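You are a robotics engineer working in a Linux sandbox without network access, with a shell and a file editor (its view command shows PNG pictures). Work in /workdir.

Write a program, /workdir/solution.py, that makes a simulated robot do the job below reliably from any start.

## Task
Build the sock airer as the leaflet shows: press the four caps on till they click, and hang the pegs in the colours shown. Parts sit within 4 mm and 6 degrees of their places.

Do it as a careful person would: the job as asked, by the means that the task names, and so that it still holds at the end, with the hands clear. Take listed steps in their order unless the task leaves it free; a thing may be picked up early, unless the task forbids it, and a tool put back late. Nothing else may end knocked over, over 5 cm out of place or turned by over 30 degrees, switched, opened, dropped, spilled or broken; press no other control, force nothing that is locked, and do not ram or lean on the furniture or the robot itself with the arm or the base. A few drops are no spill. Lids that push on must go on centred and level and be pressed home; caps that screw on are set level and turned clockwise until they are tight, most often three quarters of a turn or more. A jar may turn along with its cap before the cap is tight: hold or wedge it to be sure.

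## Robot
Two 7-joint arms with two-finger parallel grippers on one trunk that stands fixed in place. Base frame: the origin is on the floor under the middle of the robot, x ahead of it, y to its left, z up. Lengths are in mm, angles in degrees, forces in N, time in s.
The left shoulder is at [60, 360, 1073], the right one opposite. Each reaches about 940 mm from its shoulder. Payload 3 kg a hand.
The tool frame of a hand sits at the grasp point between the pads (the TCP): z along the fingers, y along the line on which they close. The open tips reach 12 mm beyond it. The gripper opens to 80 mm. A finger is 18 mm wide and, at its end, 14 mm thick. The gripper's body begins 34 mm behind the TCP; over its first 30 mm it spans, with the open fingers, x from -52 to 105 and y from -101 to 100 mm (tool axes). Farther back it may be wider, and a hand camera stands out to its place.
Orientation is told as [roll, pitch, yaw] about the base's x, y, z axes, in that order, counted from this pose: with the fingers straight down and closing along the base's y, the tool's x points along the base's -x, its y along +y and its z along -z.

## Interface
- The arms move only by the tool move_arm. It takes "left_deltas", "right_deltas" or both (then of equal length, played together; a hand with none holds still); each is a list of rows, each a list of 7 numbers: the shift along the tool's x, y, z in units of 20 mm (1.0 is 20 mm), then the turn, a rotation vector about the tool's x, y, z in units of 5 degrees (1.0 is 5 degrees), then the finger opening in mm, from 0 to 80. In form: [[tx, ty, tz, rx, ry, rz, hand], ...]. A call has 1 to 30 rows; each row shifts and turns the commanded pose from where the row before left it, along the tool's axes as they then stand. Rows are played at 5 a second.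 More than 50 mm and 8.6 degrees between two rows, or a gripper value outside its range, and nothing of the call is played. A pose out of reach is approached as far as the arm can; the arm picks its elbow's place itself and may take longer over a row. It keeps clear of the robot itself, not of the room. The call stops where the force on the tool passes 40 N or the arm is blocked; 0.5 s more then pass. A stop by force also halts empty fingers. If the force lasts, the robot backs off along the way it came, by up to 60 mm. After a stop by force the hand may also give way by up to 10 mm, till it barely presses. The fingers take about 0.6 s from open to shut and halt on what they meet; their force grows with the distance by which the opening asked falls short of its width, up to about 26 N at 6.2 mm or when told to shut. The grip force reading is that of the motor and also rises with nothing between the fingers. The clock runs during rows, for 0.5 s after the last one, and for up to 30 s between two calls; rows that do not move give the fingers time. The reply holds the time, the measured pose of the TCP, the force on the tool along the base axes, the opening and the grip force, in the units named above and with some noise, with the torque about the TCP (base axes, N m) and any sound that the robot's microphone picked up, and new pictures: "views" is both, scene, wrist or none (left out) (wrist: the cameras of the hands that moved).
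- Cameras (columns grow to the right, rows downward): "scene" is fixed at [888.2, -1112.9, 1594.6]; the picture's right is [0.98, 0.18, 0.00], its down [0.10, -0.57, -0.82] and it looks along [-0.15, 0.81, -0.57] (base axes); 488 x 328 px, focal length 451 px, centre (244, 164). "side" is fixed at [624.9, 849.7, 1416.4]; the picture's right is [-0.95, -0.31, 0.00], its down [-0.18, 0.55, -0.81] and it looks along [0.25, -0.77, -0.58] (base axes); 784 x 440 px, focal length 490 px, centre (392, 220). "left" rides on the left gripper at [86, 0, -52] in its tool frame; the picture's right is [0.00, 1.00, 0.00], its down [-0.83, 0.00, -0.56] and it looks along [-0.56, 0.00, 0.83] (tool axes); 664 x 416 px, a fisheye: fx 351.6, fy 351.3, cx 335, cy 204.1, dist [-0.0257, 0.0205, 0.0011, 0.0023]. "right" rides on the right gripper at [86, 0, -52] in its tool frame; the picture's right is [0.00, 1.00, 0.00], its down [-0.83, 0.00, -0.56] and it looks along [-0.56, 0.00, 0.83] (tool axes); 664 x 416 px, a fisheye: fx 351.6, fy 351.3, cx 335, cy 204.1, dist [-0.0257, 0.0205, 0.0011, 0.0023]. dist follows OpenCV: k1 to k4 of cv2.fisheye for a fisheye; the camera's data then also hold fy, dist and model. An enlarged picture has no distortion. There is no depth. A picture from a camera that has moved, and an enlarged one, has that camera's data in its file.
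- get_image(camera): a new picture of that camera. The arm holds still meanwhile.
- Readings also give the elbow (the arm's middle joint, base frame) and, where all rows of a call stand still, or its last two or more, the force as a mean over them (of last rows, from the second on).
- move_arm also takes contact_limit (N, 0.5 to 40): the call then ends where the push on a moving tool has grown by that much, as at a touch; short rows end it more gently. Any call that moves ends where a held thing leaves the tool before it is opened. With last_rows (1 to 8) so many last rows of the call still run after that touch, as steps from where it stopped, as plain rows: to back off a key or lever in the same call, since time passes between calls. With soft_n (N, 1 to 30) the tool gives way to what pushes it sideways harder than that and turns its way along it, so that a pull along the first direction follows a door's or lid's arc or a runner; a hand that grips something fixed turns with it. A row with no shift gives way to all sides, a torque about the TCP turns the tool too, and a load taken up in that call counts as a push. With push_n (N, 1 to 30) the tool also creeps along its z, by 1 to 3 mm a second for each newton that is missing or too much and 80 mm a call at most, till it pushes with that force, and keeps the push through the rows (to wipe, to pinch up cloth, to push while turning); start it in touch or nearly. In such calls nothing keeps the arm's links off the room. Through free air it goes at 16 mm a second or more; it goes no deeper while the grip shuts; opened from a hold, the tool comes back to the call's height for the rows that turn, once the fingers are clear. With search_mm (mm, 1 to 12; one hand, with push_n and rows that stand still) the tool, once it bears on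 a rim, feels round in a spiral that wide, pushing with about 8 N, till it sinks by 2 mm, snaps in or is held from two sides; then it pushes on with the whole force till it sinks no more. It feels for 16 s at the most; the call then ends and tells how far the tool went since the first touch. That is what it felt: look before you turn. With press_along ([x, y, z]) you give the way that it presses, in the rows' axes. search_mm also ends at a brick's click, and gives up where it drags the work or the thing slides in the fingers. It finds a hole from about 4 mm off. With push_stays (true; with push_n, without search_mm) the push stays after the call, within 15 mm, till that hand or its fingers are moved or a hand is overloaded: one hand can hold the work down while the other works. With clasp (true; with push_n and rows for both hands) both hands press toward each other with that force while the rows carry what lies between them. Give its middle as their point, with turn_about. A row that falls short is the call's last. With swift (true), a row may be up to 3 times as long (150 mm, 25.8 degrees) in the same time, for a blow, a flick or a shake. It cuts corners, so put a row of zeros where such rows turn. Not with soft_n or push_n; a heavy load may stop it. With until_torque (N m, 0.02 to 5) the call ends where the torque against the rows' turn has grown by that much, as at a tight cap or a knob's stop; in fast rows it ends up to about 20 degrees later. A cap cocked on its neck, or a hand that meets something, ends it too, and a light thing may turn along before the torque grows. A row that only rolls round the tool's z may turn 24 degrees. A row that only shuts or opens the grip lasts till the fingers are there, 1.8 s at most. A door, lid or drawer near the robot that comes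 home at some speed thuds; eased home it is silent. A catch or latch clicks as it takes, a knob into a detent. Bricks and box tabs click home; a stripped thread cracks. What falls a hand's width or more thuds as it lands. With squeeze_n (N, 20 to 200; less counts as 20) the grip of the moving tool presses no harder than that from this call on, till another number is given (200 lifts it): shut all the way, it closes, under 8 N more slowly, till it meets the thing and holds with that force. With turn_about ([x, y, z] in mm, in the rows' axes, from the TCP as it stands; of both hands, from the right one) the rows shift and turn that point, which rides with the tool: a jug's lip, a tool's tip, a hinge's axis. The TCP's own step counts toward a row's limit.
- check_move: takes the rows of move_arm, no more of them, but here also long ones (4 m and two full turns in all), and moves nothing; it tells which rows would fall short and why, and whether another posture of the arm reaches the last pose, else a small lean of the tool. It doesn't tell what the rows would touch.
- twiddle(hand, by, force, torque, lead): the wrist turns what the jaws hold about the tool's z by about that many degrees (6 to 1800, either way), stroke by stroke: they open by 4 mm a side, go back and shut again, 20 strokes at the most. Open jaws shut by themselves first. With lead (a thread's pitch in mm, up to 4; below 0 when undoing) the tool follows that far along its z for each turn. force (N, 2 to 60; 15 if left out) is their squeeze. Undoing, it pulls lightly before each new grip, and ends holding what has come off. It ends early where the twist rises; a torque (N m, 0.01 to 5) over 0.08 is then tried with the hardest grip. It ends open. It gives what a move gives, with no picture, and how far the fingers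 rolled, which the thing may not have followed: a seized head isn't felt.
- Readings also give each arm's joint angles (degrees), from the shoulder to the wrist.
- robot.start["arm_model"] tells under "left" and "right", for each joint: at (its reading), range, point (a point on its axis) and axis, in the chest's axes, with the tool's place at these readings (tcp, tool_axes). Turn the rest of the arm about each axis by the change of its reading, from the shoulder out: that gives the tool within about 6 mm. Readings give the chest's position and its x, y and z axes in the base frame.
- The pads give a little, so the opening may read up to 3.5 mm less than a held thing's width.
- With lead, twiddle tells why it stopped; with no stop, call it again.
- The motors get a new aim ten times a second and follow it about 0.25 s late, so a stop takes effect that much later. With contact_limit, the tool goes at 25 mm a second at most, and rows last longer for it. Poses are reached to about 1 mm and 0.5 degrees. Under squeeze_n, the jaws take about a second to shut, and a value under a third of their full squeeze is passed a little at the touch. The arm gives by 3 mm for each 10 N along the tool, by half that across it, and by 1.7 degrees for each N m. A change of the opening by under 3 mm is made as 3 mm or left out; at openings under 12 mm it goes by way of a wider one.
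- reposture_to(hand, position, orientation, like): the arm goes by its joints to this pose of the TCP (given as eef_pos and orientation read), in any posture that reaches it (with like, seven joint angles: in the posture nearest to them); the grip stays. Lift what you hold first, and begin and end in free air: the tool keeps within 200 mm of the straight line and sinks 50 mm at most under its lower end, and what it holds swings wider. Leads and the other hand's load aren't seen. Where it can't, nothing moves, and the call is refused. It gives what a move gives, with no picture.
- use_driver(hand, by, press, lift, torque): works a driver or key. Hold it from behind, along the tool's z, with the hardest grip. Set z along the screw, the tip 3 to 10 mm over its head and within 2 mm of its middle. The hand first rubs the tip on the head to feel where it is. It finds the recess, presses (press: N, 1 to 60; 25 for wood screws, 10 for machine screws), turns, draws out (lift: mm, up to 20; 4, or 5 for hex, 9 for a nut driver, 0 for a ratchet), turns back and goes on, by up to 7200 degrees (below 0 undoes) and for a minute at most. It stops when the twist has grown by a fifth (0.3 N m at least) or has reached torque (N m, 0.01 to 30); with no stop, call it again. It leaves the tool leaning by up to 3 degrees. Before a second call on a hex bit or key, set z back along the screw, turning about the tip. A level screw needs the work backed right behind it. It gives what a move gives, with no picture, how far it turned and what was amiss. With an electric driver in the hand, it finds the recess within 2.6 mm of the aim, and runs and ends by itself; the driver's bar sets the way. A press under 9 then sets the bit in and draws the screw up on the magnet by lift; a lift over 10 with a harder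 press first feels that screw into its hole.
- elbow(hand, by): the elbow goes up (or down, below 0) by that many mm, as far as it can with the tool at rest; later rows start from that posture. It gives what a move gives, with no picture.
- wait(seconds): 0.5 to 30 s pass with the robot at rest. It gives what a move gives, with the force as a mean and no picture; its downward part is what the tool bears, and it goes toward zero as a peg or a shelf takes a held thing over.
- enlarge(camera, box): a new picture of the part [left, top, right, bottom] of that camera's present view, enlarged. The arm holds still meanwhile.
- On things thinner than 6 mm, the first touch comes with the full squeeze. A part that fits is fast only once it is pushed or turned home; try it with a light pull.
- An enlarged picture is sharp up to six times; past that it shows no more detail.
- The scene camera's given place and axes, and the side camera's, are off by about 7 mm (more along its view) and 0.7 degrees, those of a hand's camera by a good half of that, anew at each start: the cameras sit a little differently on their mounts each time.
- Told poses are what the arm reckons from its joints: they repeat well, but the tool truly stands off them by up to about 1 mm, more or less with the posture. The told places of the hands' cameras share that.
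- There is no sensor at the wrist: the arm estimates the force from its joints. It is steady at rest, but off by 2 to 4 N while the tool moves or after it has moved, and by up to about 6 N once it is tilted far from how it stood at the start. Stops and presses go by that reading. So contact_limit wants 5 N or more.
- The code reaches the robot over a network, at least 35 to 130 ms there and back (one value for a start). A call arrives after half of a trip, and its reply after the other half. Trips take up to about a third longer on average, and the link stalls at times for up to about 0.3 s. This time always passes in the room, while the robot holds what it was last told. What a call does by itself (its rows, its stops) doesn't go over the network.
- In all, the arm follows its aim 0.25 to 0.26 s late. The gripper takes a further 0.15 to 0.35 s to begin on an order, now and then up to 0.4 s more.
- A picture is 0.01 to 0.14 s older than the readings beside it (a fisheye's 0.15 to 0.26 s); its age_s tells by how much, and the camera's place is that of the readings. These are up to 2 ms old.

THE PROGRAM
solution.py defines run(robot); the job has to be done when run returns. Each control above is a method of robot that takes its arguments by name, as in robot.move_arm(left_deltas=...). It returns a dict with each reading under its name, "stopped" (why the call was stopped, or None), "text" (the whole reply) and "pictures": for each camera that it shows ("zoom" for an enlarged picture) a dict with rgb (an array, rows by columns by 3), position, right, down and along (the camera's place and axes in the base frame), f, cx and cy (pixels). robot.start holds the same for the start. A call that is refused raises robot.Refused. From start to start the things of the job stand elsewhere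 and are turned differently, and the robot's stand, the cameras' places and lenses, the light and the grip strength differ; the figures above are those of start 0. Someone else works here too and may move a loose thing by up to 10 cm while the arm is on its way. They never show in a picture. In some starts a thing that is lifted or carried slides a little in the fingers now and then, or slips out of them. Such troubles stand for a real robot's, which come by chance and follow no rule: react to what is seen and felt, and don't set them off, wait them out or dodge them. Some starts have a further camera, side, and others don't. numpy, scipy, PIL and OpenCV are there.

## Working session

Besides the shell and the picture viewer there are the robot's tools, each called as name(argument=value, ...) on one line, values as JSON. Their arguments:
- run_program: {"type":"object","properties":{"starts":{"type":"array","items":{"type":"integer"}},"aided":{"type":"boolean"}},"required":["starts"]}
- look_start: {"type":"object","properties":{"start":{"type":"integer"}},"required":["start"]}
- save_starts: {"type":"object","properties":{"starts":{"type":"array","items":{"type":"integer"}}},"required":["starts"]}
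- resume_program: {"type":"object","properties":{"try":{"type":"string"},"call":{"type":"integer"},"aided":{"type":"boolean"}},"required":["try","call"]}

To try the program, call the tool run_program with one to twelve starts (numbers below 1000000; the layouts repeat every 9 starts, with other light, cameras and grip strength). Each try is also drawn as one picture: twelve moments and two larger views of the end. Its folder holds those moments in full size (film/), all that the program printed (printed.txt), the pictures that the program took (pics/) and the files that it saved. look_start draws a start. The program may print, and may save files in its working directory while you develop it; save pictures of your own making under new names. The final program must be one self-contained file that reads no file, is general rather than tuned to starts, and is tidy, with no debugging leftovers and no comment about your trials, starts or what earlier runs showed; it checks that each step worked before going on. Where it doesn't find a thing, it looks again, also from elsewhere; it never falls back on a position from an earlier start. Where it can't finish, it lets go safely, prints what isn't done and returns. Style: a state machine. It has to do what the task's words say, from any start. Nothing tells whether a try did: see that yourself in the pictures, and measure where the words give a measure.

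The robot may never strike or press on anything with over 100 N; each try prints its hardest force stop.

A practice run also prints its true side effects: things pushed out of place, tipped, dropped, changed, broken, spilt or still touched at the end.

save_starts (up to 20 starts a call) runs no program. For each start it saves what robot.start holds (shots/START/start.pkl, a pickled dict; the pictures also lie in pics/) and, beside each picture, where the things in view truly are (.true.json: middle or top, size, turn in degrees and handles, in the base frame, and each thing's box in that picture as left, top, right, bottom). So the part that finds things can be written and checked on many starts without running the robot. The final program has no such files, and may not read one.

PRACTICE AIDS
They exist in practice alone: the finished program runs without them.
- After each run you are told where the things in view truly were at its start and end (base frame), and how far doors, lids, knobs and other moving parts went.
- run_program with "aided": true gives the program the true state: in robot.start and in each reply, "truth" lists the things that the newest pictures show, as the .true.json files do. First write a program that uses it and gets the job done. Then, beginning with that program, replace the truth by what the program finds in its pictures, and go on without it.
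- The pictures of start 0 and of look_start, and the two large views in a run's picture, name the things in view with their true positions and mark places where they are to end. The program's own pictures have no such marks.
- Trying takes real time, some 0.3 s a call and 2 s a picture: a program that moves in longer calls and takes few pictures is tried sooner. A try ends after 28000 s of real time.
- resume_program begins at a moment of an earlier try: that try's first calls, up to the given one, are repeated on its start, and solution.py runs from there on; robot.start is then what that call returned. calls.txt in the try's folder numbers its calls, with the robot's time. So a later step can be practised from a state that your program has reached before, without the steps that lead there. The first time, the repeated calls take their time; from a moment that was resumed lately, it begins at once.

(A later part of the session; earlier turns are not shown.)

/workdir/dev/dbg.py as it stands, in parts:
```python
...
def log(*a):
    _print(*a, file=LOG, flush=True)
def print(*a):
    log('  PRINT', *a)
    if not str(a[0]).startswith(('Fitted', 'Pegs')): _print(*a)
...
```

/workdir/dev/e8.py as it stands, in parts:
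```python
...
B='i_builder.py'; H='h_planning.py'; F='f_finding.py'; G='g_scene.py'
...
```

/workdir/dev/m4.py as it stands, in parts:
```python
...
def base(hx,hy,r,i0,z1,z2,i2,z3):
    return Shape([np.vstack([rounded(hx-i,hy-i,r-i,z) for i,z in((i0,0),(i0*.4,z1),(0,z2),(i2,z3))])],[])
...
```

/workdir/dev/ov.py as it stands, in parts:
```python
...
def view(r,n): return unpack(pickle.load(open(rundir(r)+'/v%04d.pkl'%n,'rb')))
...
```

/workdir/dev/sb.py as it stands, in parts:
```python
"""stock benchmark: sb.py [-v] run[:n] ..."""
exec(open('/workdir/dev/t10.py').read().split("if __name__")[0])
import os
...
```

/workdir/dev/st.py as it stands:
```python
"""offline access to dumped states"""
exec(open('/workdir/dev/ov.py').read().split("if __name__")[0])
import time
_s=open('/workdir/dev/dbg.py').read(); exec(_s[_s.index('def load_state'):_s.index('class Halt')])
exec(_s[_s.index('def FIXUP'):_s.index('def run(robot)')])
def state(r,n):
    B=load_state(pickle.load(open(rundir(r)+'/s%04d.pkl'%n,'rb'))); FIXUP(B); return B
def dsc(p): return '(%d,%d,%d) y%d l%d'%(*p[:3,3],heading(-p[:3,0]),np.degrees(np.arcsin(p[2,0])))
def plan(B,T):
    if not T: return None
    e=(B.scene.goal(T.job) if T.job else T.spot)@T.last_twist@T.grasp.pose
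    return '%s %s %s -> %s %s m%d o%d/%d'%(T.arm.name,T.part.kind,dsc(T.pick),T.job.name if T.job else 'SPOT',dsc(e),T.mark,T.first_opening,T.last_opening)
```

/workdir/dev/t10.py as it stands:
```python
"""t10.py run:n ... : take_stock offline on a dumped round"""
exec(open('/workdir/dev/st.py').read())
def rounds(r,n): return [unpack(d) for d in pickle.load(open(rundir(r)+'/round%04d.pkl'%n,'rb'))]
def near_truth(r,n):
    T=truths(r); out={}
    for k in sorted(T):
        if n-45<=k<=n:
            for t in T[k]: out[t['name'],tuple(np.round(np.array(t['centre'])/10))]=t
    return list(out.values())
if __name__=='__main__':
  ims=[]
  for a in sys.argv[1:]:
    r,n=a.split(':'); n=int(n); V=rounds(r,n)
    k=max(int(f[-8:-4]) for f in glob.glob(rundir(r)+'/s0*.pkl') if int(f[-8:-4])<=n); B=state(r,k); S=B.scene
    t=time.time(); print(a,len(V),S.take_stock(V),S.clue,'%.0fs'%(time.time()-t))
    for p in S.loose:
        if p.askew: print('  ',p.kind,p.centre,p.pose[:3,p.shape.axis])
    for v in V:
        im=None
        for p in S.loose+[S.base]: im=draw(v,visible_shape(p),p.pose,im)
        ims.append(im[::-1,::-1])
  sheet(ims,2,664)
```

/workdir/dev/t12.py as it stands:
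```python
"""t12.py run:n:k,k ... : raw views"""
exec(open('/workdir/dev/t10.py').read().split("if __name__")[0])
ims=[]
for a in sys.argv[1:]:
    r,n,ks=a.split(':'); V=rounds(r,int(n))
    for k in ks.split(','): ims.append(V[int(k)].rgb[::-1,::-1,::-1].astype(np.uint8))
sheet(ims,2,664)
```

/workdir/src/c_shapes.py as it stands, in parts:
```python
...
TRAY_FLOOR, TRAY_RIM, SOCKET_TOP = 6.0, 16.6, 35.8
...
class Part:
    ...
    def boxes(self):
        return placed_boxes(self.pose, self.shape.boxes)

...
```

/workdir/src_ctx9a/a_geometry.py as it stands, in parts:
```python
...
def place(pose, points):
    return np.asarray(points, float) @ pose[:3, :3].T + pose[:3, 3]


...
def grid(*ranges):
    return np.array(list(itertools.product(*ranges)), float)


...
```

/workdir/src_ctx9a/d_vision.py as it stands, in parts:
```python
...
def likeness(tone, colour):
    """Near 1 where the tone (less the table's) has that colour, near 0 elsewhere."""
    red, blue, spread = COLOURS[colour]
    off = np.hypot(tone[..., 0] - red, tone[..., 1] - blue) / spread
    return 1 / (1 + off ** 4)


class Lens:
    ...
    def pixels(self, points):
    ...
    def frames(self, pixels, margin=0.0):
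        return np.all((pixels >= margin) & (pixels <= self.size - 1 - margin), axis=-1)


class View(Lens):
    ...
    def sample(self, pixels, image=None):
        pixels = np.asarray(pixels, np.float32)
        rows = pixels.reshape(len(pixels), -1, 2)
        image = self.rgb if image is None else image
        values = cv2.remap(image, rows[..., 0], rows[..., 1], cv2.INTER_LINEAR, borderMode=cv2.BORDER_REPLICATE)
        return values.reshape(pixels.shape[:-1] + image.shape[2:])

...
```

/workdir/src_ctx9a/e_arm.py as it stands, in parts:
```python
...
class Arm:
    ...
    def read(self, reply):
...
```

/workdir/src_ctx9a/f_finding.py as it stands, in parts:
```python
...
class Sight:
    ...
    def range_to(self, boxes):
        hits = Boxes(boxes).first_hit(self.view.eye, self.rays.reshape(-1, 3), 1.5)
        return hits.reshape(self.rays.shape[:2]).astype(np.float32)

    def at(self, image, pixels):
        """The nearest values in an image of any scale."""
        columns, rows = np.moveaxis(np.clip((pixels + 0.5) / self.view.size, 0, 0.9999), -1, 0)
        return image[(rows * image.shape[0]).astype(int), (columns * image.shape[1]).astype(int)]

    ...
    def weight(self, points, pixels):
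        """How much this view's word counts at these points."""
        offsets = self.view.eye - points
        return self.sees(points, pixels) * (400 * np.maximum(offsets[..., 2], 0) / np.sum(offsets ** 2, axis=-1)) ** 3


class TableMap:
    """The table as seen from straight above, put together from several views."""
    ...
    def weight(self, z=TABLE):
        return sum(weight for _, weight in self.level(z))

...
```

```bash
cd /workdir/dev; ls ../runs/029_*/round* | tail -30 | tr '\n' ' '; python3 t12.py 029_200:246:0,1,4,5 029_203:255:4,5
```

```text
../runs/029_start200/round0020.pkl ../runs/029_start200/round0246.pkl ../runs/029_start201/round0044.pkl ../runs/029_start201/round0261.pkl ../runs/029_start202/round0020.pkl ../runs/029_start202/round0253.pkl ../runs/029_start203/round0020.pkl ../runs/029_start203/round0255.pkl ../runs/029_start204/round0020.pkl ../runs/029_start204/round0261.pkl ../runs/029_start205/round0020.pkl ../runs/029_start205/round0245.pkl ../runs/029_start206/round0020.pkl ../runs/029_start206/round0134.pkl ../runs/029_start207/round0020.pkl ../runs/029_start207/round0270.pkl ../runs/029_start208/round0020.pkl ../runs/029_start208/round0244.pkl 
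```

View /workdir/view/a.png

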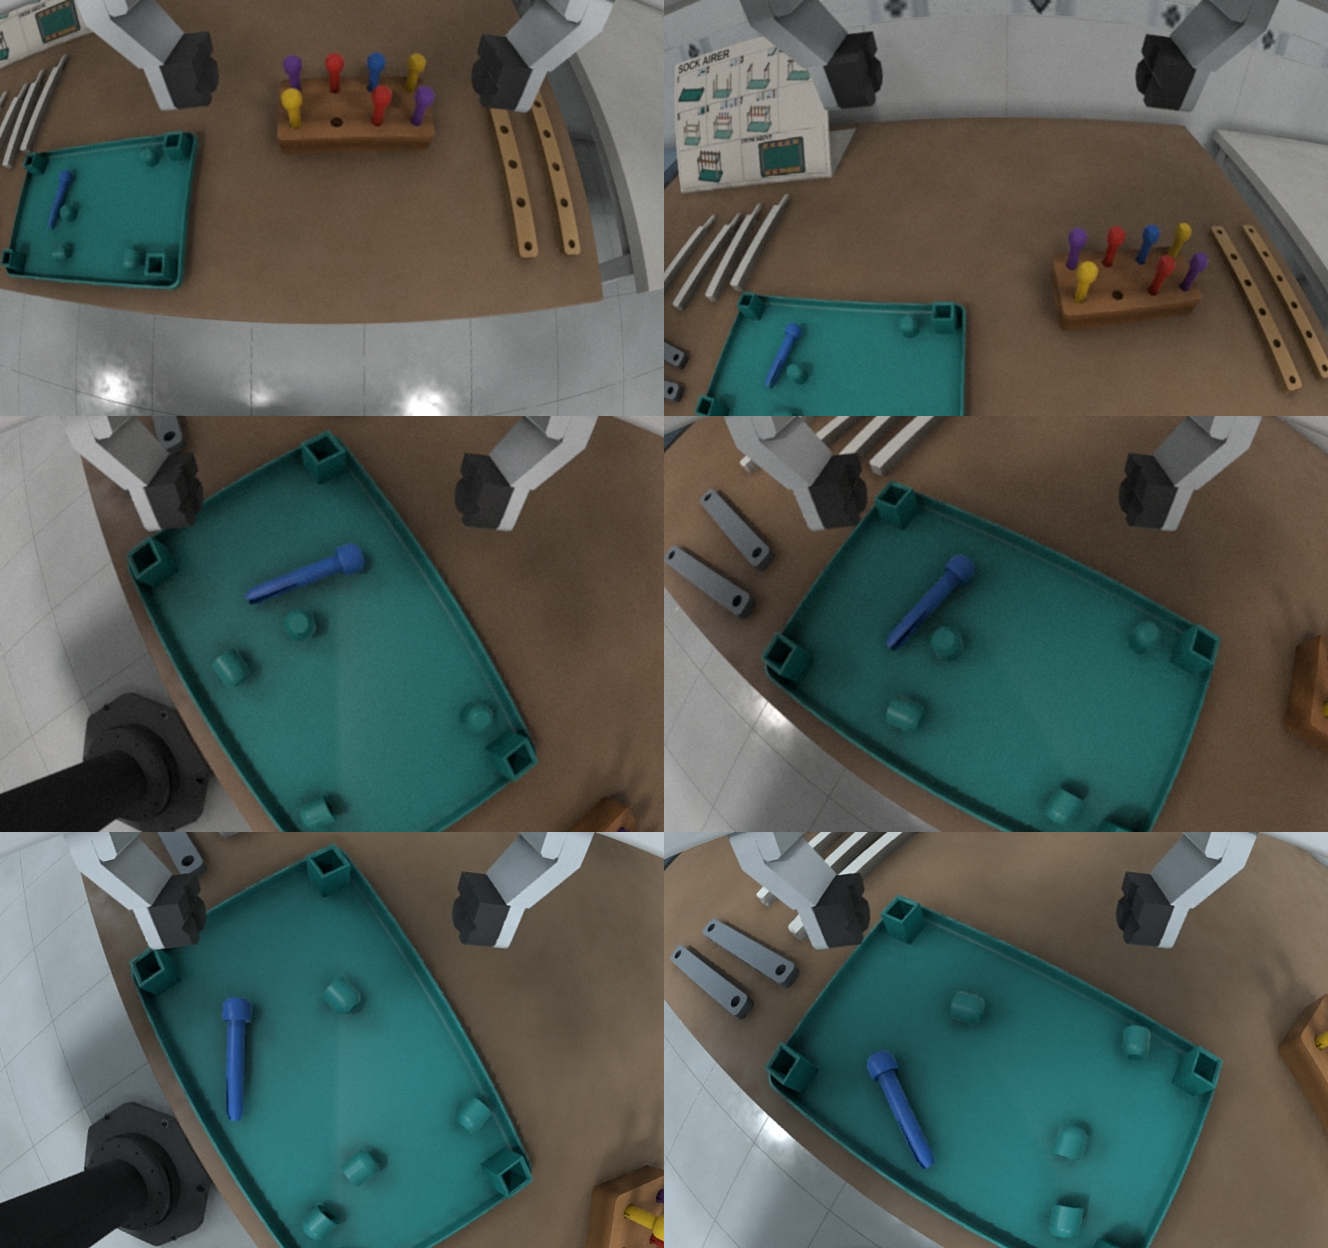

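```bash
cd /workdir/dev; cat > t24.py <<'E'
exec(open('/workdir/dev/t10.py').read().split("if __name__")[0])
exec(open('/workdir/dev/st.py').read())
import glob
def shading(table, base, walls):
    xs,ys=np.arange(-92,93,2.),np.arange(-148,149,2.)
    points=place(base.pose,grid(xs,ys,(TRAY_FLOOR+8,))).reshape(len(xs),len(ys),3)
    tot=W=0; ims=[]
    for s in table.sights:
        px=s.view.pixels(points); tone=s.view.sample(px,s.tone)
        free=((s.at(s.range_to(walls+s.view.hand),px)>2e3)&s.view.frames(px,2)&(likeness(tone,'teal')>.5))
        free=cv2.erode(free.astype(np.float32),np.ones((3,3)))
        blur=lambda im,k: cv2.GaussianBlur(im*free,(0,0),k)/(cv2.GaussianBlur(free,(0,0),k)+1e-3)
        l=tone[...,2]; rough=np.abs(blur(l,.8)-blur(l,2.5))
        w=free*np.sqrt(s.weight(points,px))
        tot=tot+w*np.log(blur(rough,2)+.004); W=W+w
    k=lambda im: cv2.GaussianBlur(im.astype(np.float32),(0,0),2.5)
    return points,k(tot-W*np.log(.004))/(k(W)+.1*np.median(W))
if __name__=='__main__':
  ims=[]
  for r in range(200,209):
    f=sorted(glob.glob('/workdir/runs/029_start%d/round*'%r))[-1]; n=int(f[-8:-4]); B=state('029_%d'%r,n); S=B.scene; V=rounds('029_%d'%r,n)
    t=time.time(); table=TableMap(V,S.base.boxes)
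    P,m=shading(table,S.base,[(p,h+2) for p,h in S.base.boxes[1:]])
    peaks=np.argwhere((m==cv2.dilate(m,np.ones((11,11))))&(m>.4)); peaks=sorted(map(tuple,peaks),key=lambda c:-m[c])[:7]
    print(r,[round(float(m[c]),2) for c in peaks],time.time()-t)
    v=V[5]; im=np.clip(v.sample(v.pixels(cv2.resize(P,None,fx=2.5,fy=2.5)))*1.5,0,255).astype(np.uint8)[...,::-1].copy()
    for k,c in enumerate(peaks): cv2.putText(im,str(k),(int(c[1]*2.5)+12,int(c[0]*2.5)),0,.4,(255,255,255)); cv2.circle(im,(int(c[1]*2.5+1),int(c[0]*2.5+1)),1,(0,0,255),-1)
    ims.append(np.hstack([im,cv2.cvtColor(cv2.resize(np.clip(m*130,0,255).astype(np.uint8),None,fx=2.5,fy=2.5),cv2.COLOR_GRAY2BGR)]))
  ims.append(ims[0]*0)
  cv2.imwrite('/workdir/view/a.png',np.vstack([np.hstack(ims[k:k+2]) for k in range(0,10,2)]))
E
python3 t24.py
```

```text
200 [3.05, 2.75, 2.73, 2.56, 2.5, 2.0, 1.75] 0.9768071174621582
201 [3.18, 2.68, 2.62, 2.1, 1.65, 1.61, 1.59] 0.8801686763763428
202 [2.03, 2.02, 2.02, 2.01, 1.91, 1.64, 1.59] 0.8656506538391113
203 [2.91, 2.77, 2.66, 2.59, 2.49, 1.96, 1.62] 0.8406965732574463
204 [2.95, 2.77, 2.76, 2.6, 2.41, 2.1, 2.01] 0.8165116310119629
205 [2.63, 2.55, 2.54, 2.49, 2.24, 2.08, 1.9] 0.813605785369873
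206 [2.96, 2.81, 2.77, 2.7, 2.15, 2.04, 1.72] 0.8708558082580566
207 [3.13, 2.8, 2.77, 2.69, 2.1, 2.05, 2.03] 0.8335757255554199
208 [2.87, 2.85, 2.6, 2.56, 2.28, 2.27, 1.66] 0.882953405380249
```

View /workdir/view/a.png

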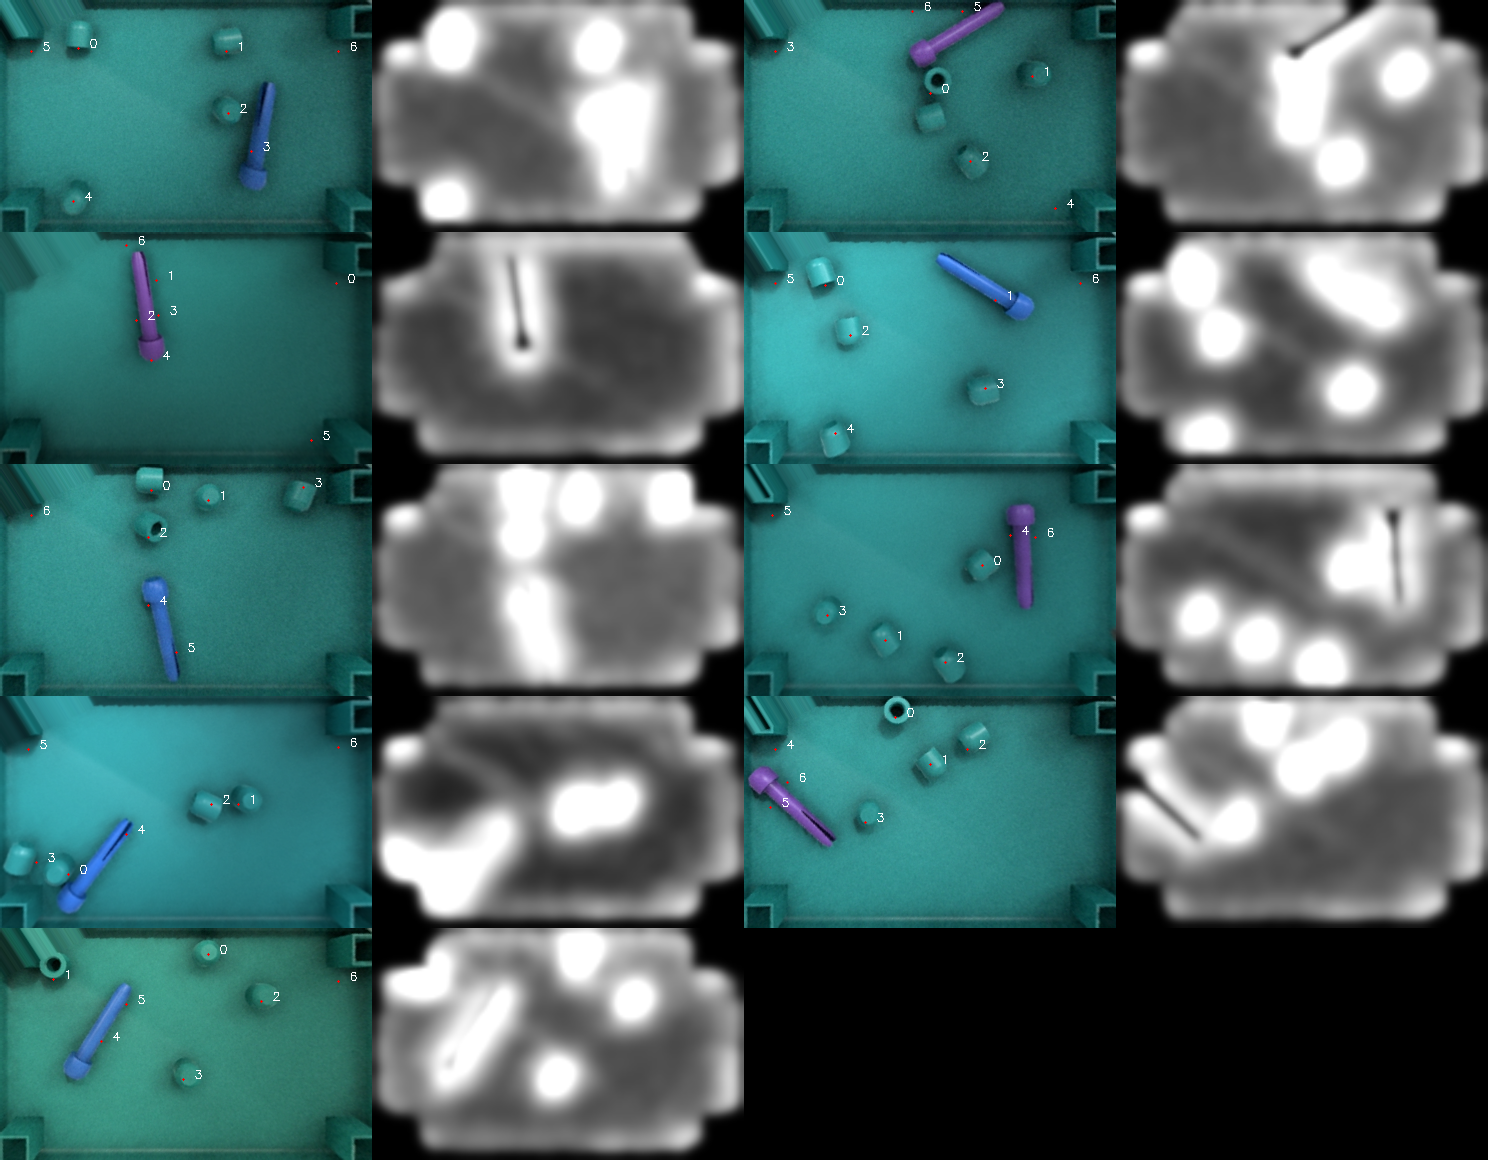

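```bash
cd /workdir; wc -l src/*.py; cat src/a_geometry.py src/b_kinematics.py src/c_shapes.py
```

```text
   149 src/a_geometry.py
   123 src/b_kinematics.py
   229 src/c_shapes.py
   218 src/d_vision.py
   187 src/e_arm.py
   307 src/f_finding.py
   202 src/g_scene.py
   414 src/h_planning.py
   130 src/hh_hauling.py
   255 src/hi_fishing.py
   562 src/i_builder.py
  2776 total
"""Builds the sock airer that the leaflet shows.

The job runs as a state machine (class Builder).  Lengths are in mm, angles in
degrees, poses are 4 x 4 matrices in the robot's base frame.
"""
import itertools
from collections import Counter
from contextlib import contextmanager
from dataclasses import dataclass, field, replace
from enum import Enum, auto

import cv2
import numpy as np
from scipy.spatial.transform import Rotation

# --------------------------------------------------------------------------
# Geometry
# --------------------------------------------------------------------------

X, Y, UP = np.eye(3)
FINGERS_DOWN = np.diag([-1.0, 1.0, -1.0])


class Trouble(Exception):
    """A step did not work out; the state machine looks again and retries."""


def unit(v):
    v = np.asarray(v, float)
    return v / np.maximum(np.linalg.norm(v, axis=-1, keepdims=True), 1e-9)


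def turn(axis, degrees):
    return Rotation.from_rotvec(np.radians(degrees) * np.asarray(axis, float)).as_matrix()


def pose_of(position=(0, 0, 0), axes=np.eye(3)):
    pose = np.eye(4)
    pose[:3, :3], pose[:3, 3] = axes, position
    return pose


def flat_pose(x, y, z, yaw):
    return pose_of((x, y, z), turn(UP, yaw))


def shifted(pose, by):
    pose = np.array(pose, float)
    pose[..., :3, 3] += by
    return pose


def raised(pose, by):
    return shifted(pose, by * UP)


def inverse(pose):
    return np.linalg.inv(pose)


def place(pose, points):
    return np.asarray(points, float) @ pose[:3, :3].T + pose[:3, 3]


def heading(vector):
    return np.degrees(np.arctan2(vector[1], vector[0]))


def direction(degrees):
    return turn(UP, degrees) @ X


def wrapped(degrees, period=360.0):
    return (degrees + period / 2) % period - period / 2


def angle_between(a, b):
    return np.degrees(np.arccos(np.clip(unit(a) @ unit(b), -1, 1)))


def apart(a, b):
    """Distance and angle between two poses."""
    angle = Rotation.from_matrix(a[:3, :3].T @ b[:3, :3]).magnitude()
    return np.linalg.norm(a[:3, 3] - b[:3, 3]), np.degrees(angle)


def aligning(a, b):
    """The shortest rotation that takes direction a to direction b."""
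    axis = np.cross(a, b)
    if np.linalg.norm(axis) < 1e-6:
        axis = np.cross(a, X if abs(unit(a)[0]) < 0.9 else Y)
    return turn(unit(axis), angle_between(a, b))


def hand_axes(yaw, lean=0.0):
    """Tool axes: straight down, turned by yaw, then leant so that the camera rises."""
    return turn(UP, yaw) @ turn(Y, lean) @ FINGERS_DOWN


def grid(*ranges):
    return np.array(list(itertools.product(*ranges)), float)


class Boxes:
    """A set of oriented boxes, for clearances and lines of sight."""
    FAR = 110.0

    def __init__(self, items):
        self.poses = np.array([pose for pose, _ in items]).reshape(-1, 4, 4)
        self.halves = np.array([half for _, half in items], float).reshape(-1, 3)
        self.spans = np.einsum("nab,nb->na", np.abs(self.poses[:, :3, :3]), self.halves)

    def distance(self, points):
        """Signed distance from each point to the nearest box, up to FAR."""
        points = np.asarray(points, np.float32)
        flat = points.reshape(-1, 3)
        nearest = np.full(len(flat), self.FAR, np.float32)
        low, high = flat.min(0, initial=1e9) - self.FAR, flat.max(0, initial=-1e9) + self.FAR
        near = np.all((self.poses[:, :3, 3] + self.spans > low) & (self.poses[:, :3, 3] - self.spans < high), axis=1)
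        for pose, half in zip(self.poses[near].astype(np.float32), self.halves[near].astype(np.float32)):
            a, b, c = (np.abs((flat - pose[:3, 3]) @ pose[:3, :3]) - half).T
            outside = np.sqrt(np.maximum(a, 0) ** 2 + np.maximum(b, 0) ** 2 + np.maximum(c, 0) ** 2)
            nearest = np.minimum(nearest, outside + np.minimum(np.maximum(np.maximum(a, b), c), 0))
        return nearest.reshape(points.shape[:-1])

    def first_hit(self, eye, rays, margin=0.0):
        """How far each ray runs from the eye before it meets a box."""
        nearest = np.full(len(rays), 1e4)
        for pose, half in zip(self.poses, self.halves + margin):
            start, ray = (eye - pose[:3, 3]) @ pose[:3, :3], rays @ pose[:3, :3] + 1e-12
            a, b = (-half - start) / ray, (half - start) / ray
            enter, leave = np.minimum(a, b).max(1), np.maximum(a, b).min(1)
            nearest = np.where((enter < leave) & (leave > 0), np.minimum(enter, nearest), nearest)
        return nearest

    def hide(self, eye, points, margin=0.0):
        """Which points have a box between them and the eye."""
        return self.first_hit(eye, unit(points - eye), margin) < np.linalg.norm(points - eye, axis=1) - 1.5 * margin


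def box(xs, ys, zs):
    """An axis-parallel box as (pose, half sizes)."""
    spans = np.array([xs, ys, zs], float)
    return pose_of(spans.mean(1)), np.abs(spans[:, 1] - spans[:, 0]) / 2


def placed_boxes(pose, items):
    return [(pose @ local, half) for local, half in items]


# --------------------------------------------------------------------------
# The arm's kinematics and bulk
# --------------------------------------------------------------------------

TIP = 12.1            # how far the finger tips reach beyond the TCP
FINGER_HALF = 9.0     # half of a finger's width
REST_POSTURE = np.array([0.0, 30.0, 0.0, 120.0, 0.0, 40.0, 0.0])
ELBOW_BEND = 46.0     # least bend of the elbow; straighter, the arm sticks


def balls(points, radius):
    return np.c_[points, np.full(len(points), radius)]


def finger_balls(opening):
    tips = grid((-7, 0, 7), (2, 7, 12.4), (10.1, 4, -3))
    shanks = grid((-6, 6), (5, 16), (-14,)), grid((-6, 6), (8, 22), (-27,))
    one = np.vstack([balls(tips, 2), balls(shanks[0], 5), balls(shanks[1], 6)])
    one[:, 1] += opening / 2
    return np.vstack([one, one * (1, -1, 1, 1)])


PALM_BALLS = np.vstack([
    balls(grid((-9, 9), np.linspace(-88, 88, 9), (-48,)), 14),
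    balls(grid((0,), np.linspace(-72, 72, 5), (-78,)), 32),
    balls(grid((-38,), (-14, 14), (-58, -78, -98)), 15),
    [(92, 0, -62, 21), (70, 0, -82, 11), (50, 0, -96, 11)],
    balls(grid((0,), (0,), (-130, -170, -210, -245)), 52),
    balls(grid((0,), (-60, 60), (-122,)), 30)])


def hand_boxes(opening):
    """What the hand hides from its own camera, in the tool frame."""
    items = [box((-32, 32), (-102, 102), (-105, -38)), box((-18, 18), (-102, 102), (-40, -33))]
    for side in (1, -1):
        inner = opening / 2
        items.append(box((-9.5, 9.5), (side * inner, side * (inner + 14.5)), (-10, 9.5)))
        items.append(box((-11, 11), (side * (inner + 6), side * (inner + 28)), (-36, -6)))
    return items


class Kinematics:
    """Forward and inverse kinematics of one arm, for many poses at a time."""

    def __init__(self, model, chest, inward):
        self.at = np.array(model["at"], float)
        self.low, self.high = np.array(model["range"], float).T
        self.points = place(chest, model["point"])
        self.axes = unit(np.array(model["axis"]) @ chest[:3, :3].T)
        axes = Rotation.from_matrix(np.array(model["tool_axes"]).T).as_matrix()
        self.tool = chest @ pose_of(model["tcp"], axes)
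        self.shoulder = self.points[0]
        self.link_balls = self._link_balls(inward)

    def _link_balls(self, inward):
        """Balls round the forearm and wrist; the forearm's strut lies on the inner side."""
        wrist, back = self.points[5], unit(self.points[3] - self.points[5])
        along = self.axes[4] * np.sign(self.axes[4] @ back)
        strut = self.axes[5] * np.sign(self.axes[5] @ self.axes[3]) * inward
        spots = [(0, -5, 58), (0, 35, 58), (0, 75, 55), (55, 85, 42), (110, 80, 40), (165, 55, 52),
                 (215, 10, 62), (280, 0, 62), (345, 0, 62)]
        items = [(*(wrist + a * along + b * strut), r) for a, b, r in spots]
        return np.array(items + [(*(self.points[3] + b * strut), 68) for b in (-50, 50)])

    def links(self, joints):
        """The motion of each link from the model's posture: (7, n, 4, 4)."""
        motion, result = np.broadcast_to(np.eye(4), (len(joints), 4, 4)), []
        for point, axis, angle in zip(self.points, self.axes, np.radians(joints - self.at).T):
            cross = np.cross(np.eye(3), axis)
            step = np.tile(np.eye(4), (len(joints), 1, 1))
            step[:, :3, :3] += (np.sin(angle)[:, None, None] * cross
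                                + (1 - np.cos(angle))[:, None, None] * (cross @ cross))
            step[:, :3, 3] = point - step[:, :3, :3] @ point
            motion = motion @ step
            result.append(motion)
        return np.array(result)

    def _linearised(self, joints, poses):
        links = self.links(joints)
        tool = links[-1] @ self.tool
        axes = np.einsum("jnab,jb->nja", links[:, :, :3, :3], self.axes)
        points = np.einsum("jnab,jb->nja", links[:, :, :3, :3], self.points)
        points += links[:, :, :3, 3].transpose(1, 0, 2)
        jacobian = np.concatenate([np.cross(axes, tool[:, None, :3, 3] - points) / 400, axes], 2)
        turns = Rotation.from_matrix(poses[:, :3, :3] @ tool[:, :3, :3].transpose(0, 2, 1)).as_rotvec()
        return jacobian.transpose(0, 2, 1), np.c_[(poses[:, :3, 3] - tool[:, :3, 3]) / 400, turns]

    def first_guess(self, poses):
        joints = np.tile(self.at, (len(poses), 1))
        joints[:, :6] = (0, 35, 0, 95, 0, 50)
        offset = poses[:, :3, 3] - self.shoulder
        joints[:, 0] = np.degrees(np.arctan2(offset[:, 1], offset[:, 0])) * np.sign(self.axes[0][2])
        links = self.links(joints)
        change = (links[-1] @ self.tool)[:, :3, :3].transpose(0, 2, 1) @ poses[:, :3, :3]
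        roll = np.degrees(np.arctan2(change[:, 1, 0] - change[:, 0, 1], change[:, 0, 0] + change[:, 1, 1]))
        middle = (self.low[6] + self.high[6]) / 2
        roll *= np.sign(self.axes[6] @ self.tool[:3, 2])
        joints[:, 6] = middle + wrapped(joints[:, 6] + roll - middle)
        return joints

    def solve(self, poses, guess=None, rounds=30):
        """The postures that the arm would take at these poses, and their margins in degrees."""
        poses = np.asarray(poses)
        joints = self.first_guess(poses) if guess is None else np.array(guess, float)
        for _ in range(rounds):
            jacobian, error = self._linearised(joints, poses)
            pull = -0.4 * np.radians(joints - REST_POSTURE)
            rest = error - np.einsum("nab,nb->na", jacobian, pull)
            gram = jacobian @ jacobian.transpose(0, 2, 1) + 1e-4 * np.eye(6)
            step = pull + np.einsum("nab,na->nb", jacobian, np.linalg.solve(gram, rest[..., None])[..., 0])
            joints += np.degrees(step / np.maximum(1, np.abs(step).max(1, keepdims=True) / 0.35))
            joints[:, 3] = np.maximum(joints[:, 3], ELBOW_BEND - 10)
        margins = np.minimum(joints - self.low, self.high - joints).min(1) - 8
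        margins = np.minimum(margins, joints[:, 3] - ELBOW_BEND)
        missed = np.linalg.norm(self._linearised(joints, poses)[1], axis=1) > 0.02
        return joints, np.where(missed, -90.0, margins)

    def arm_balls(self, joints):
        """Centres of the forearm's balls in these postures: (n, balls, 3)."""
        forearm = self.links(joints)[4]
        return self.link_balls[:, :3] @ forearm[:, :3, :3].transpose(0, 2, 1) + forearm[:, None, :3, 3]


# --------------------------------------------------------------------------
# The parts of the kit
# --------------------------------------------------------------------------

TABLE = 740.0
TRAY_HALF = np.array([95.8, 151.0])
TRAY_FLOOR, TRAY_RIM, SOCKET_TOP = 6.0, 16.6, 35.8
SOCKET_X, SOCKET_Y, SOCKET_HALF, MOUTH_HALF = 73.0, 128.0, 11.4, 8.3
LEG_SHOULDER, LEG_LENGTH = 174.0, 212.0
SLAT = 12.0           # thickness of rails and bars
PEG_HOLES = (75.0, 25.0, -25.0, -75.0)
PEG_NECK, PEG_LENGTH, PEG_IN_BLOCK = 68.0, 84.0, 4.0
CAP_HEIGHT = 19.5
BLOCK_HEIGHT, BLOCK_MARGIN = 32.0, 21.0
LEAFLET_HEIGHT = 270.0
ROWS = {"far": SOCKET_X, "near": -SOCKET_X}
SIDES = {"right": -SOCKET_Y, "left": SOCKET_Y}

# Colours as log(R/G) and log(B/G) less those of the table, and how far they may stray.
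COLOURS = {
    "table": (0.0, 0.0, 0.10), "teal": (-1.05, 0.21, 0.62), "white": (-0.20, 0.20, 0.15),
    "grey": (-0.27, 0.28, 0.17), "wood": (0.03, -0.15, 0.11), "red": (0.90, 0.10, 0.42),
    "yellow": (0.03, -1.05, 0.55), "purple": (0.17, 0.85, 0.36), "blue": (-0.58, 0.73, 0.36)}
PEG_COLOURS = ("red", "yellow", "purple", "blue")


def ring(radius, z, centre=(0, 0), count=32):
    angles = np.linspace(0, 2 * np.pi, count, endpoint=False)
    return np.c_[centre[0] + radius * np.cos(angles), centre[1] + radius * np.sin(angles), np.full(count, z)]


def lathe(*profile):
    return np.vstack([ring(radius, z) for radius, z in profile])


def rounded(half_x, half_y, radius, z):
    """The corners of a rectangle with rounded corners, counter-clockwise."""
    arcs = []
    for quarter, (sx, sy) in enumerate(((1, 1), (-1, 1), (-1, -1), (1, -1))):
        angles = np.radians(90 * quarter + np.linspace(0, 90, 5))
        arcs.append(np.c_[sx * (half_x - radius) + radius * np.cos(angles),
                          sy * (half_y - radius) + radius * np.sin(angles), np.full(5, z)])
    return np.vstack(arcs)


def along_loop(corners, spacing):
    """Evenly spaced points on a closed line, and its tangents there."""
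    loop = np.vstack([corners, corners[:1]])
    steps = np.diff(loop, axis=0)
    run = np.r_[0, np.cumsum(np.linalg.norm(steps, axis=1))]
    at = np.arange(spacing / 2, run[-1], spacing)
    index = np.searchsorted(run, at) - 1
    return loop[index] + unit(steps[index]) * (at - run[index])[:, None], unit(steps[index])


def face_edges(loops):
    """Edge points of a flat face, as rows of point, way out of the face, and face normal."""
    rows = []
    for corners, spacing, is_hole, normal in loops:
        points, tangents = along_loop(corners, spacing)
        out = np.cross(tangents, UP) * (-1 if is_hole else 1)
        rows.append(np.c_[points, out, np.tile(normal, (len(points), 1))])
    return np.vstack(rows)


@dataclass
class Shape:
    """What a part looks like and how much room it takes, in its own frame."""
    solids: list                 # convex pieces, for the outline
    boxes: list                  # for clearances and lines of sight
    creases: np.ndarray = field(default_factory=lambda: np.zeros((0, 9)))
    axis: int = 2                # the long axis, or the axis of a round part
    width: float = 0.0           # across the fingers

    def __post_init__(self):
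        self.corners = np.vstack(self.solids or [self.creases[:, :3]])
        self.centre = (self.corners.min(0) + self.corners.max(0)) / 2
        skins = [place(pose, grid(*[np.linspace(-h, h, max(2, int(h / 7) + 1)) for h in half]))
                 for pose, half in self.boxes]
        self.skin = np.vstack(skins or [self.corners])
        self.length = np.ptp(self.corners[:, self.axis])
        self.core = self.centre + np.outer(np.linspace(-0.45, 0.45, 19), self.length * np.eye(3)[self.axis])


def tiles(corners, along_x, along_y):
    """Cuts a slab into pieces, which stay convex in a fisheye's picture."""
    xs, ys = (np.linspace(corners[:, k].min(), corners[:, k].max(), n + 1) for k, n in enumerate((along_x, along_y)))
    return [np.unique(np.clip(corners, (xs[i], ys[j], -1e3), (xs[i + 1], ys[j + 1], 1e3)), axis=0)
            for i in range(along_x) for j in range(along_y)]


def slat_shape(half_length, half_width, holes):
    loops = []
    for side in (1, -1):
        z = side * SLAT / 2
        loops.append((rounded(half_length, half_width, 6, z), 4.0, False, side * UP))
        loops += [(ring(radius, z, (x, 0)), 1.3, True, side * UP) for x, radius in holes]
    body = np.vstack([rounded(half_length, half_width, 6, z) for z in (-SLAT / 2, SLAT / 2)])
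    bulk = box((-half_length, half_length), (-half_width, half_width), (-SLAT / 2, SLAT / 2))
    return Shape(tiles(body, 5, 1), [bulk], face_edges(loops), axis=0, width=2 * half_width)


def socket_edges():
    """The edges round a socket's top, and those at the foot of the chamfer in its mouth."""
    rows = []
    for out in map(direction, (0, 90, 180, 270)):
        across = np.linspace(-0.9, 0.9, 14)[:, None] * np.cross(UP, out)
        rows.append(np.c_[SOCKET_HALF * (out + across) + SOCKET_TOP * UP, np.tile((*-UP, *out), (14, 1))])
        rows.append(np.c_[MOUTH_HALF * (out + across) + (SOCKET_TOP - 1.7) * UP,
                          np.tile((*-out, *unit(UP - out)), (14, 1))])
    return np.vstack(rows)


def base_shape():
    hx, hy = TRAY_HALF
    levels = ((3.5, 0.0), (2.6, 2.0), (0.0, TRAY_RIM - 1.2), (1.0, TRAY_RIM))
    tray = np.vstack([rounded(hx - inset, hy - inset, 11 - inset, z) for inset, z in levels])
    solids, creases = tiles(tray, 3, 5), []
    boxes = [box((-hx, hx), (-hy, hy), (0, TRAY_FLOOR))]
    for side in (1, -1):
        boxes.append(box((side * (hx - 3), side * hx), (-hy, hy), (0, TRAY_RIM)))
        boxes.append(box((-hx, hx), (side * (hy - 3), side * hy), (0, TRAY_RIM)))
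    for x, y in grid((SOCKET_X, -SOCKET_X), (SOCKET_Y, -SOCKET_Y)):
        xs, ys = (x - SOCKET_HALF, x + SOCKET_HALF), (y - SOCKET_HALF, y + SOCKET_HALF)
        solids.append(grid(xs, ys, (TRAY_FLOOR, SOCKET_TOP)))
        boxes.append(box(xs, ys, (0, SOCKET_TOP)))
        creases.append(socket_edges() + np.r_[x, y, np.zeros(7)])
    return Shape(solids, boxes, np.vstack(creases), axis=1)


def leg_shape():
    def square(half, *heights):
        return grid((-half, half), (-half, half), heights)
    solids = [np.vstack([square(6, 0), square(8, 3, 60)]), square(8, 60, 120), square(8, 120, LEG_SHOULDER),
              lathe((5, LEG_SHOULDER), (5, LEG_LENGTH - 6), (1.9, LEG_LENGTH))]
    boxes = [box((-8, 8), (-8, 8), (0, LEG_SHOULDER)), box((-5, 5), (-5, 5), (LEG_SHOULDER, LEG_LENGTH))]
    return Shape(solids, boxes, width=16.0)


def peg_shape(sunk=0.0):
    tip = ((5.9, sunk),) if sunk else ((3.2, 0), (5, 4), (5.9, 9))
    solids = [lathe(*tip, (5.9, PEG_NECK)),
              lathe((8.8, PEG_NECK), (10, PEG_NECK + 2), (10, PEG_LENGTH - 4.6), (7, PEG_LENGTH))]
    boxes = [box((-5.5, 5.5), (-5.5, 5.5), (0, PEG_NECK)), box((-9.5, 9.5), (-9.5, 9.5), (PEG_NECK, PEG_LENGTH))]
    return Shape(solids, boxes, width=20.0)


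def cap_shape():
    solid = lathe((9.9, 0), (9.9, CAP_HEIGHT - 4.2), (8.6, CAP_HEIGHT - 1.7), (6.7, CAP_HEIGHT))
    bore = face_edges([(ring(6, 0), 1.3, True, -UP)])
    return Shape([solid], [box((-9.5, 9.5), (-9.5, 9.5), (0, CAP_HEIGHT))], bore, width=20.0)


def finger_shape(opening):
    """The edges of the black pads and grey fingers; the way out leads to the darker side."""
    edges = (((9, 9.45, -4.7), (9, 9.45, 8.3), -Y), ((9, 14.25, -4.7), (9, 14.25, 8.3), Y),
             ((9, 2.5, 9.3), (9, 8.4, 9.3), -UP), ((9, 10.4, 9.3), (9, 13.2, 9.3), UP),
             ((-9, 3, -5.6), (-9, 7.5, -5.6), UP), ((9, 16.7, -7.55), (9, 24.7, -20.05), (0, 0.84, 0.54)))
    rows = []
    for start, end, out in edges:
        points = np.linspace(start, end, int(np.linalg.norm(np.subtract(end, start)) / 0.7))
        rows.append(np.c_[points + opening / 2 * Y, np.tile((*out, *X), (len(points), 1))])
    rows = np.vstack(rows)
    return Shape([], [], np.vstack([rows, rows * np.tile((1, -1, 1), 3)]))


SHAPES = {
    "base": base_shape(), "leg": leg_shape(), "peg": peg_shape(), "cap": cap_shape(),
    "rail": slat_shape(86, 11, [(SOCKET_X, 5.7), (-SOCKET_X, 5.7)]),
    "bar": slat_shape(141, 13, [(SOCKET_Y, 5.5), (-SOCKET_Y, 5.5)] + [(x, 6.4) for x in PEG_HOLES])}
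PEG_ABOVE_BLOCK = peg_shape(BLOCK_HEIGHT - PEG_IN_BLOCK)
KIT_COLOURS = {"base": "teal", "leg": "white", "rail": "grey", "bar": "wood", "cap": "teal"}


# How a part can rest on a level surface: its pose above that surface.
ON_ITS_SIDE = turn(Y, -90)
RESTING = {
    "base": [np.eye(4)], "rail": [pose_of(SLAT / 2 * UP)], "bar": [pose_of(SLAT / 2 * UP)],
    "leg": [pose_of((LEG_LENGTH / 2, 0, 8), ON_ITS_SIDE)],
    "cap": [np.eye(4), pose_of((CAP_HEIGHT / 2, 0, 10), ON_ITS_SIDE), pose_of(CAP_HEIGHT * UP, turn(Y, 180))],
    "peg": [pose_of(PEG_IN_BLOCK * UP), pose_of((PEG_LENGTH / 2, 0, 5.5), turn(Y, -86.3))]}
# No grasp turns a cap from its top right onto its side, so it is let go at a tilt and tips over.
TIPPING_CAP = pose_of((8, 0, 16.5), turn(Y, -120))
LAID_DOWN = {**RESTING, "cap": RESTING["cap"][:2] + [TIPPING_CAP], "peg": RESTING["peg"][1:]}


@dataclass(eq=False)
class Part:
    kind: str
    colour: str
    pose: np.ndarray
    askew: bool = False      # it has fallen on something, and is not level on the table

    @property
    def shape(self):
        return SHAPES[self.kind]

    @property
    def centre(self):
        return place(self.pose, self.shape.centre)

    @property
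    def boxes(self):
        return placed_boxes(self.pose, self.shape.boxes)

    @property
    def skin(self):
        return place(self.pose, self.shape.skin)

    @property
    def core(self):
        return place(self.pose, self.shape.core)

    @property
    def upright(self):
        return self.pose[2, 2] > 0.9

    @property
    def in_block(self):
        return self.kind == "peg" and self.upright and not self.askew

    @property
    def off_level(self):
        """How far the part is from resting on the table."""
        return min(np.abs(self.core - place(resting, self.shape.core) - TABLE)[:, 2].max() for resting in RESTING[self.kind])

    def is_like(self, other):
        return (self.kind, self.colour) == (other.kind, other.colour)
```

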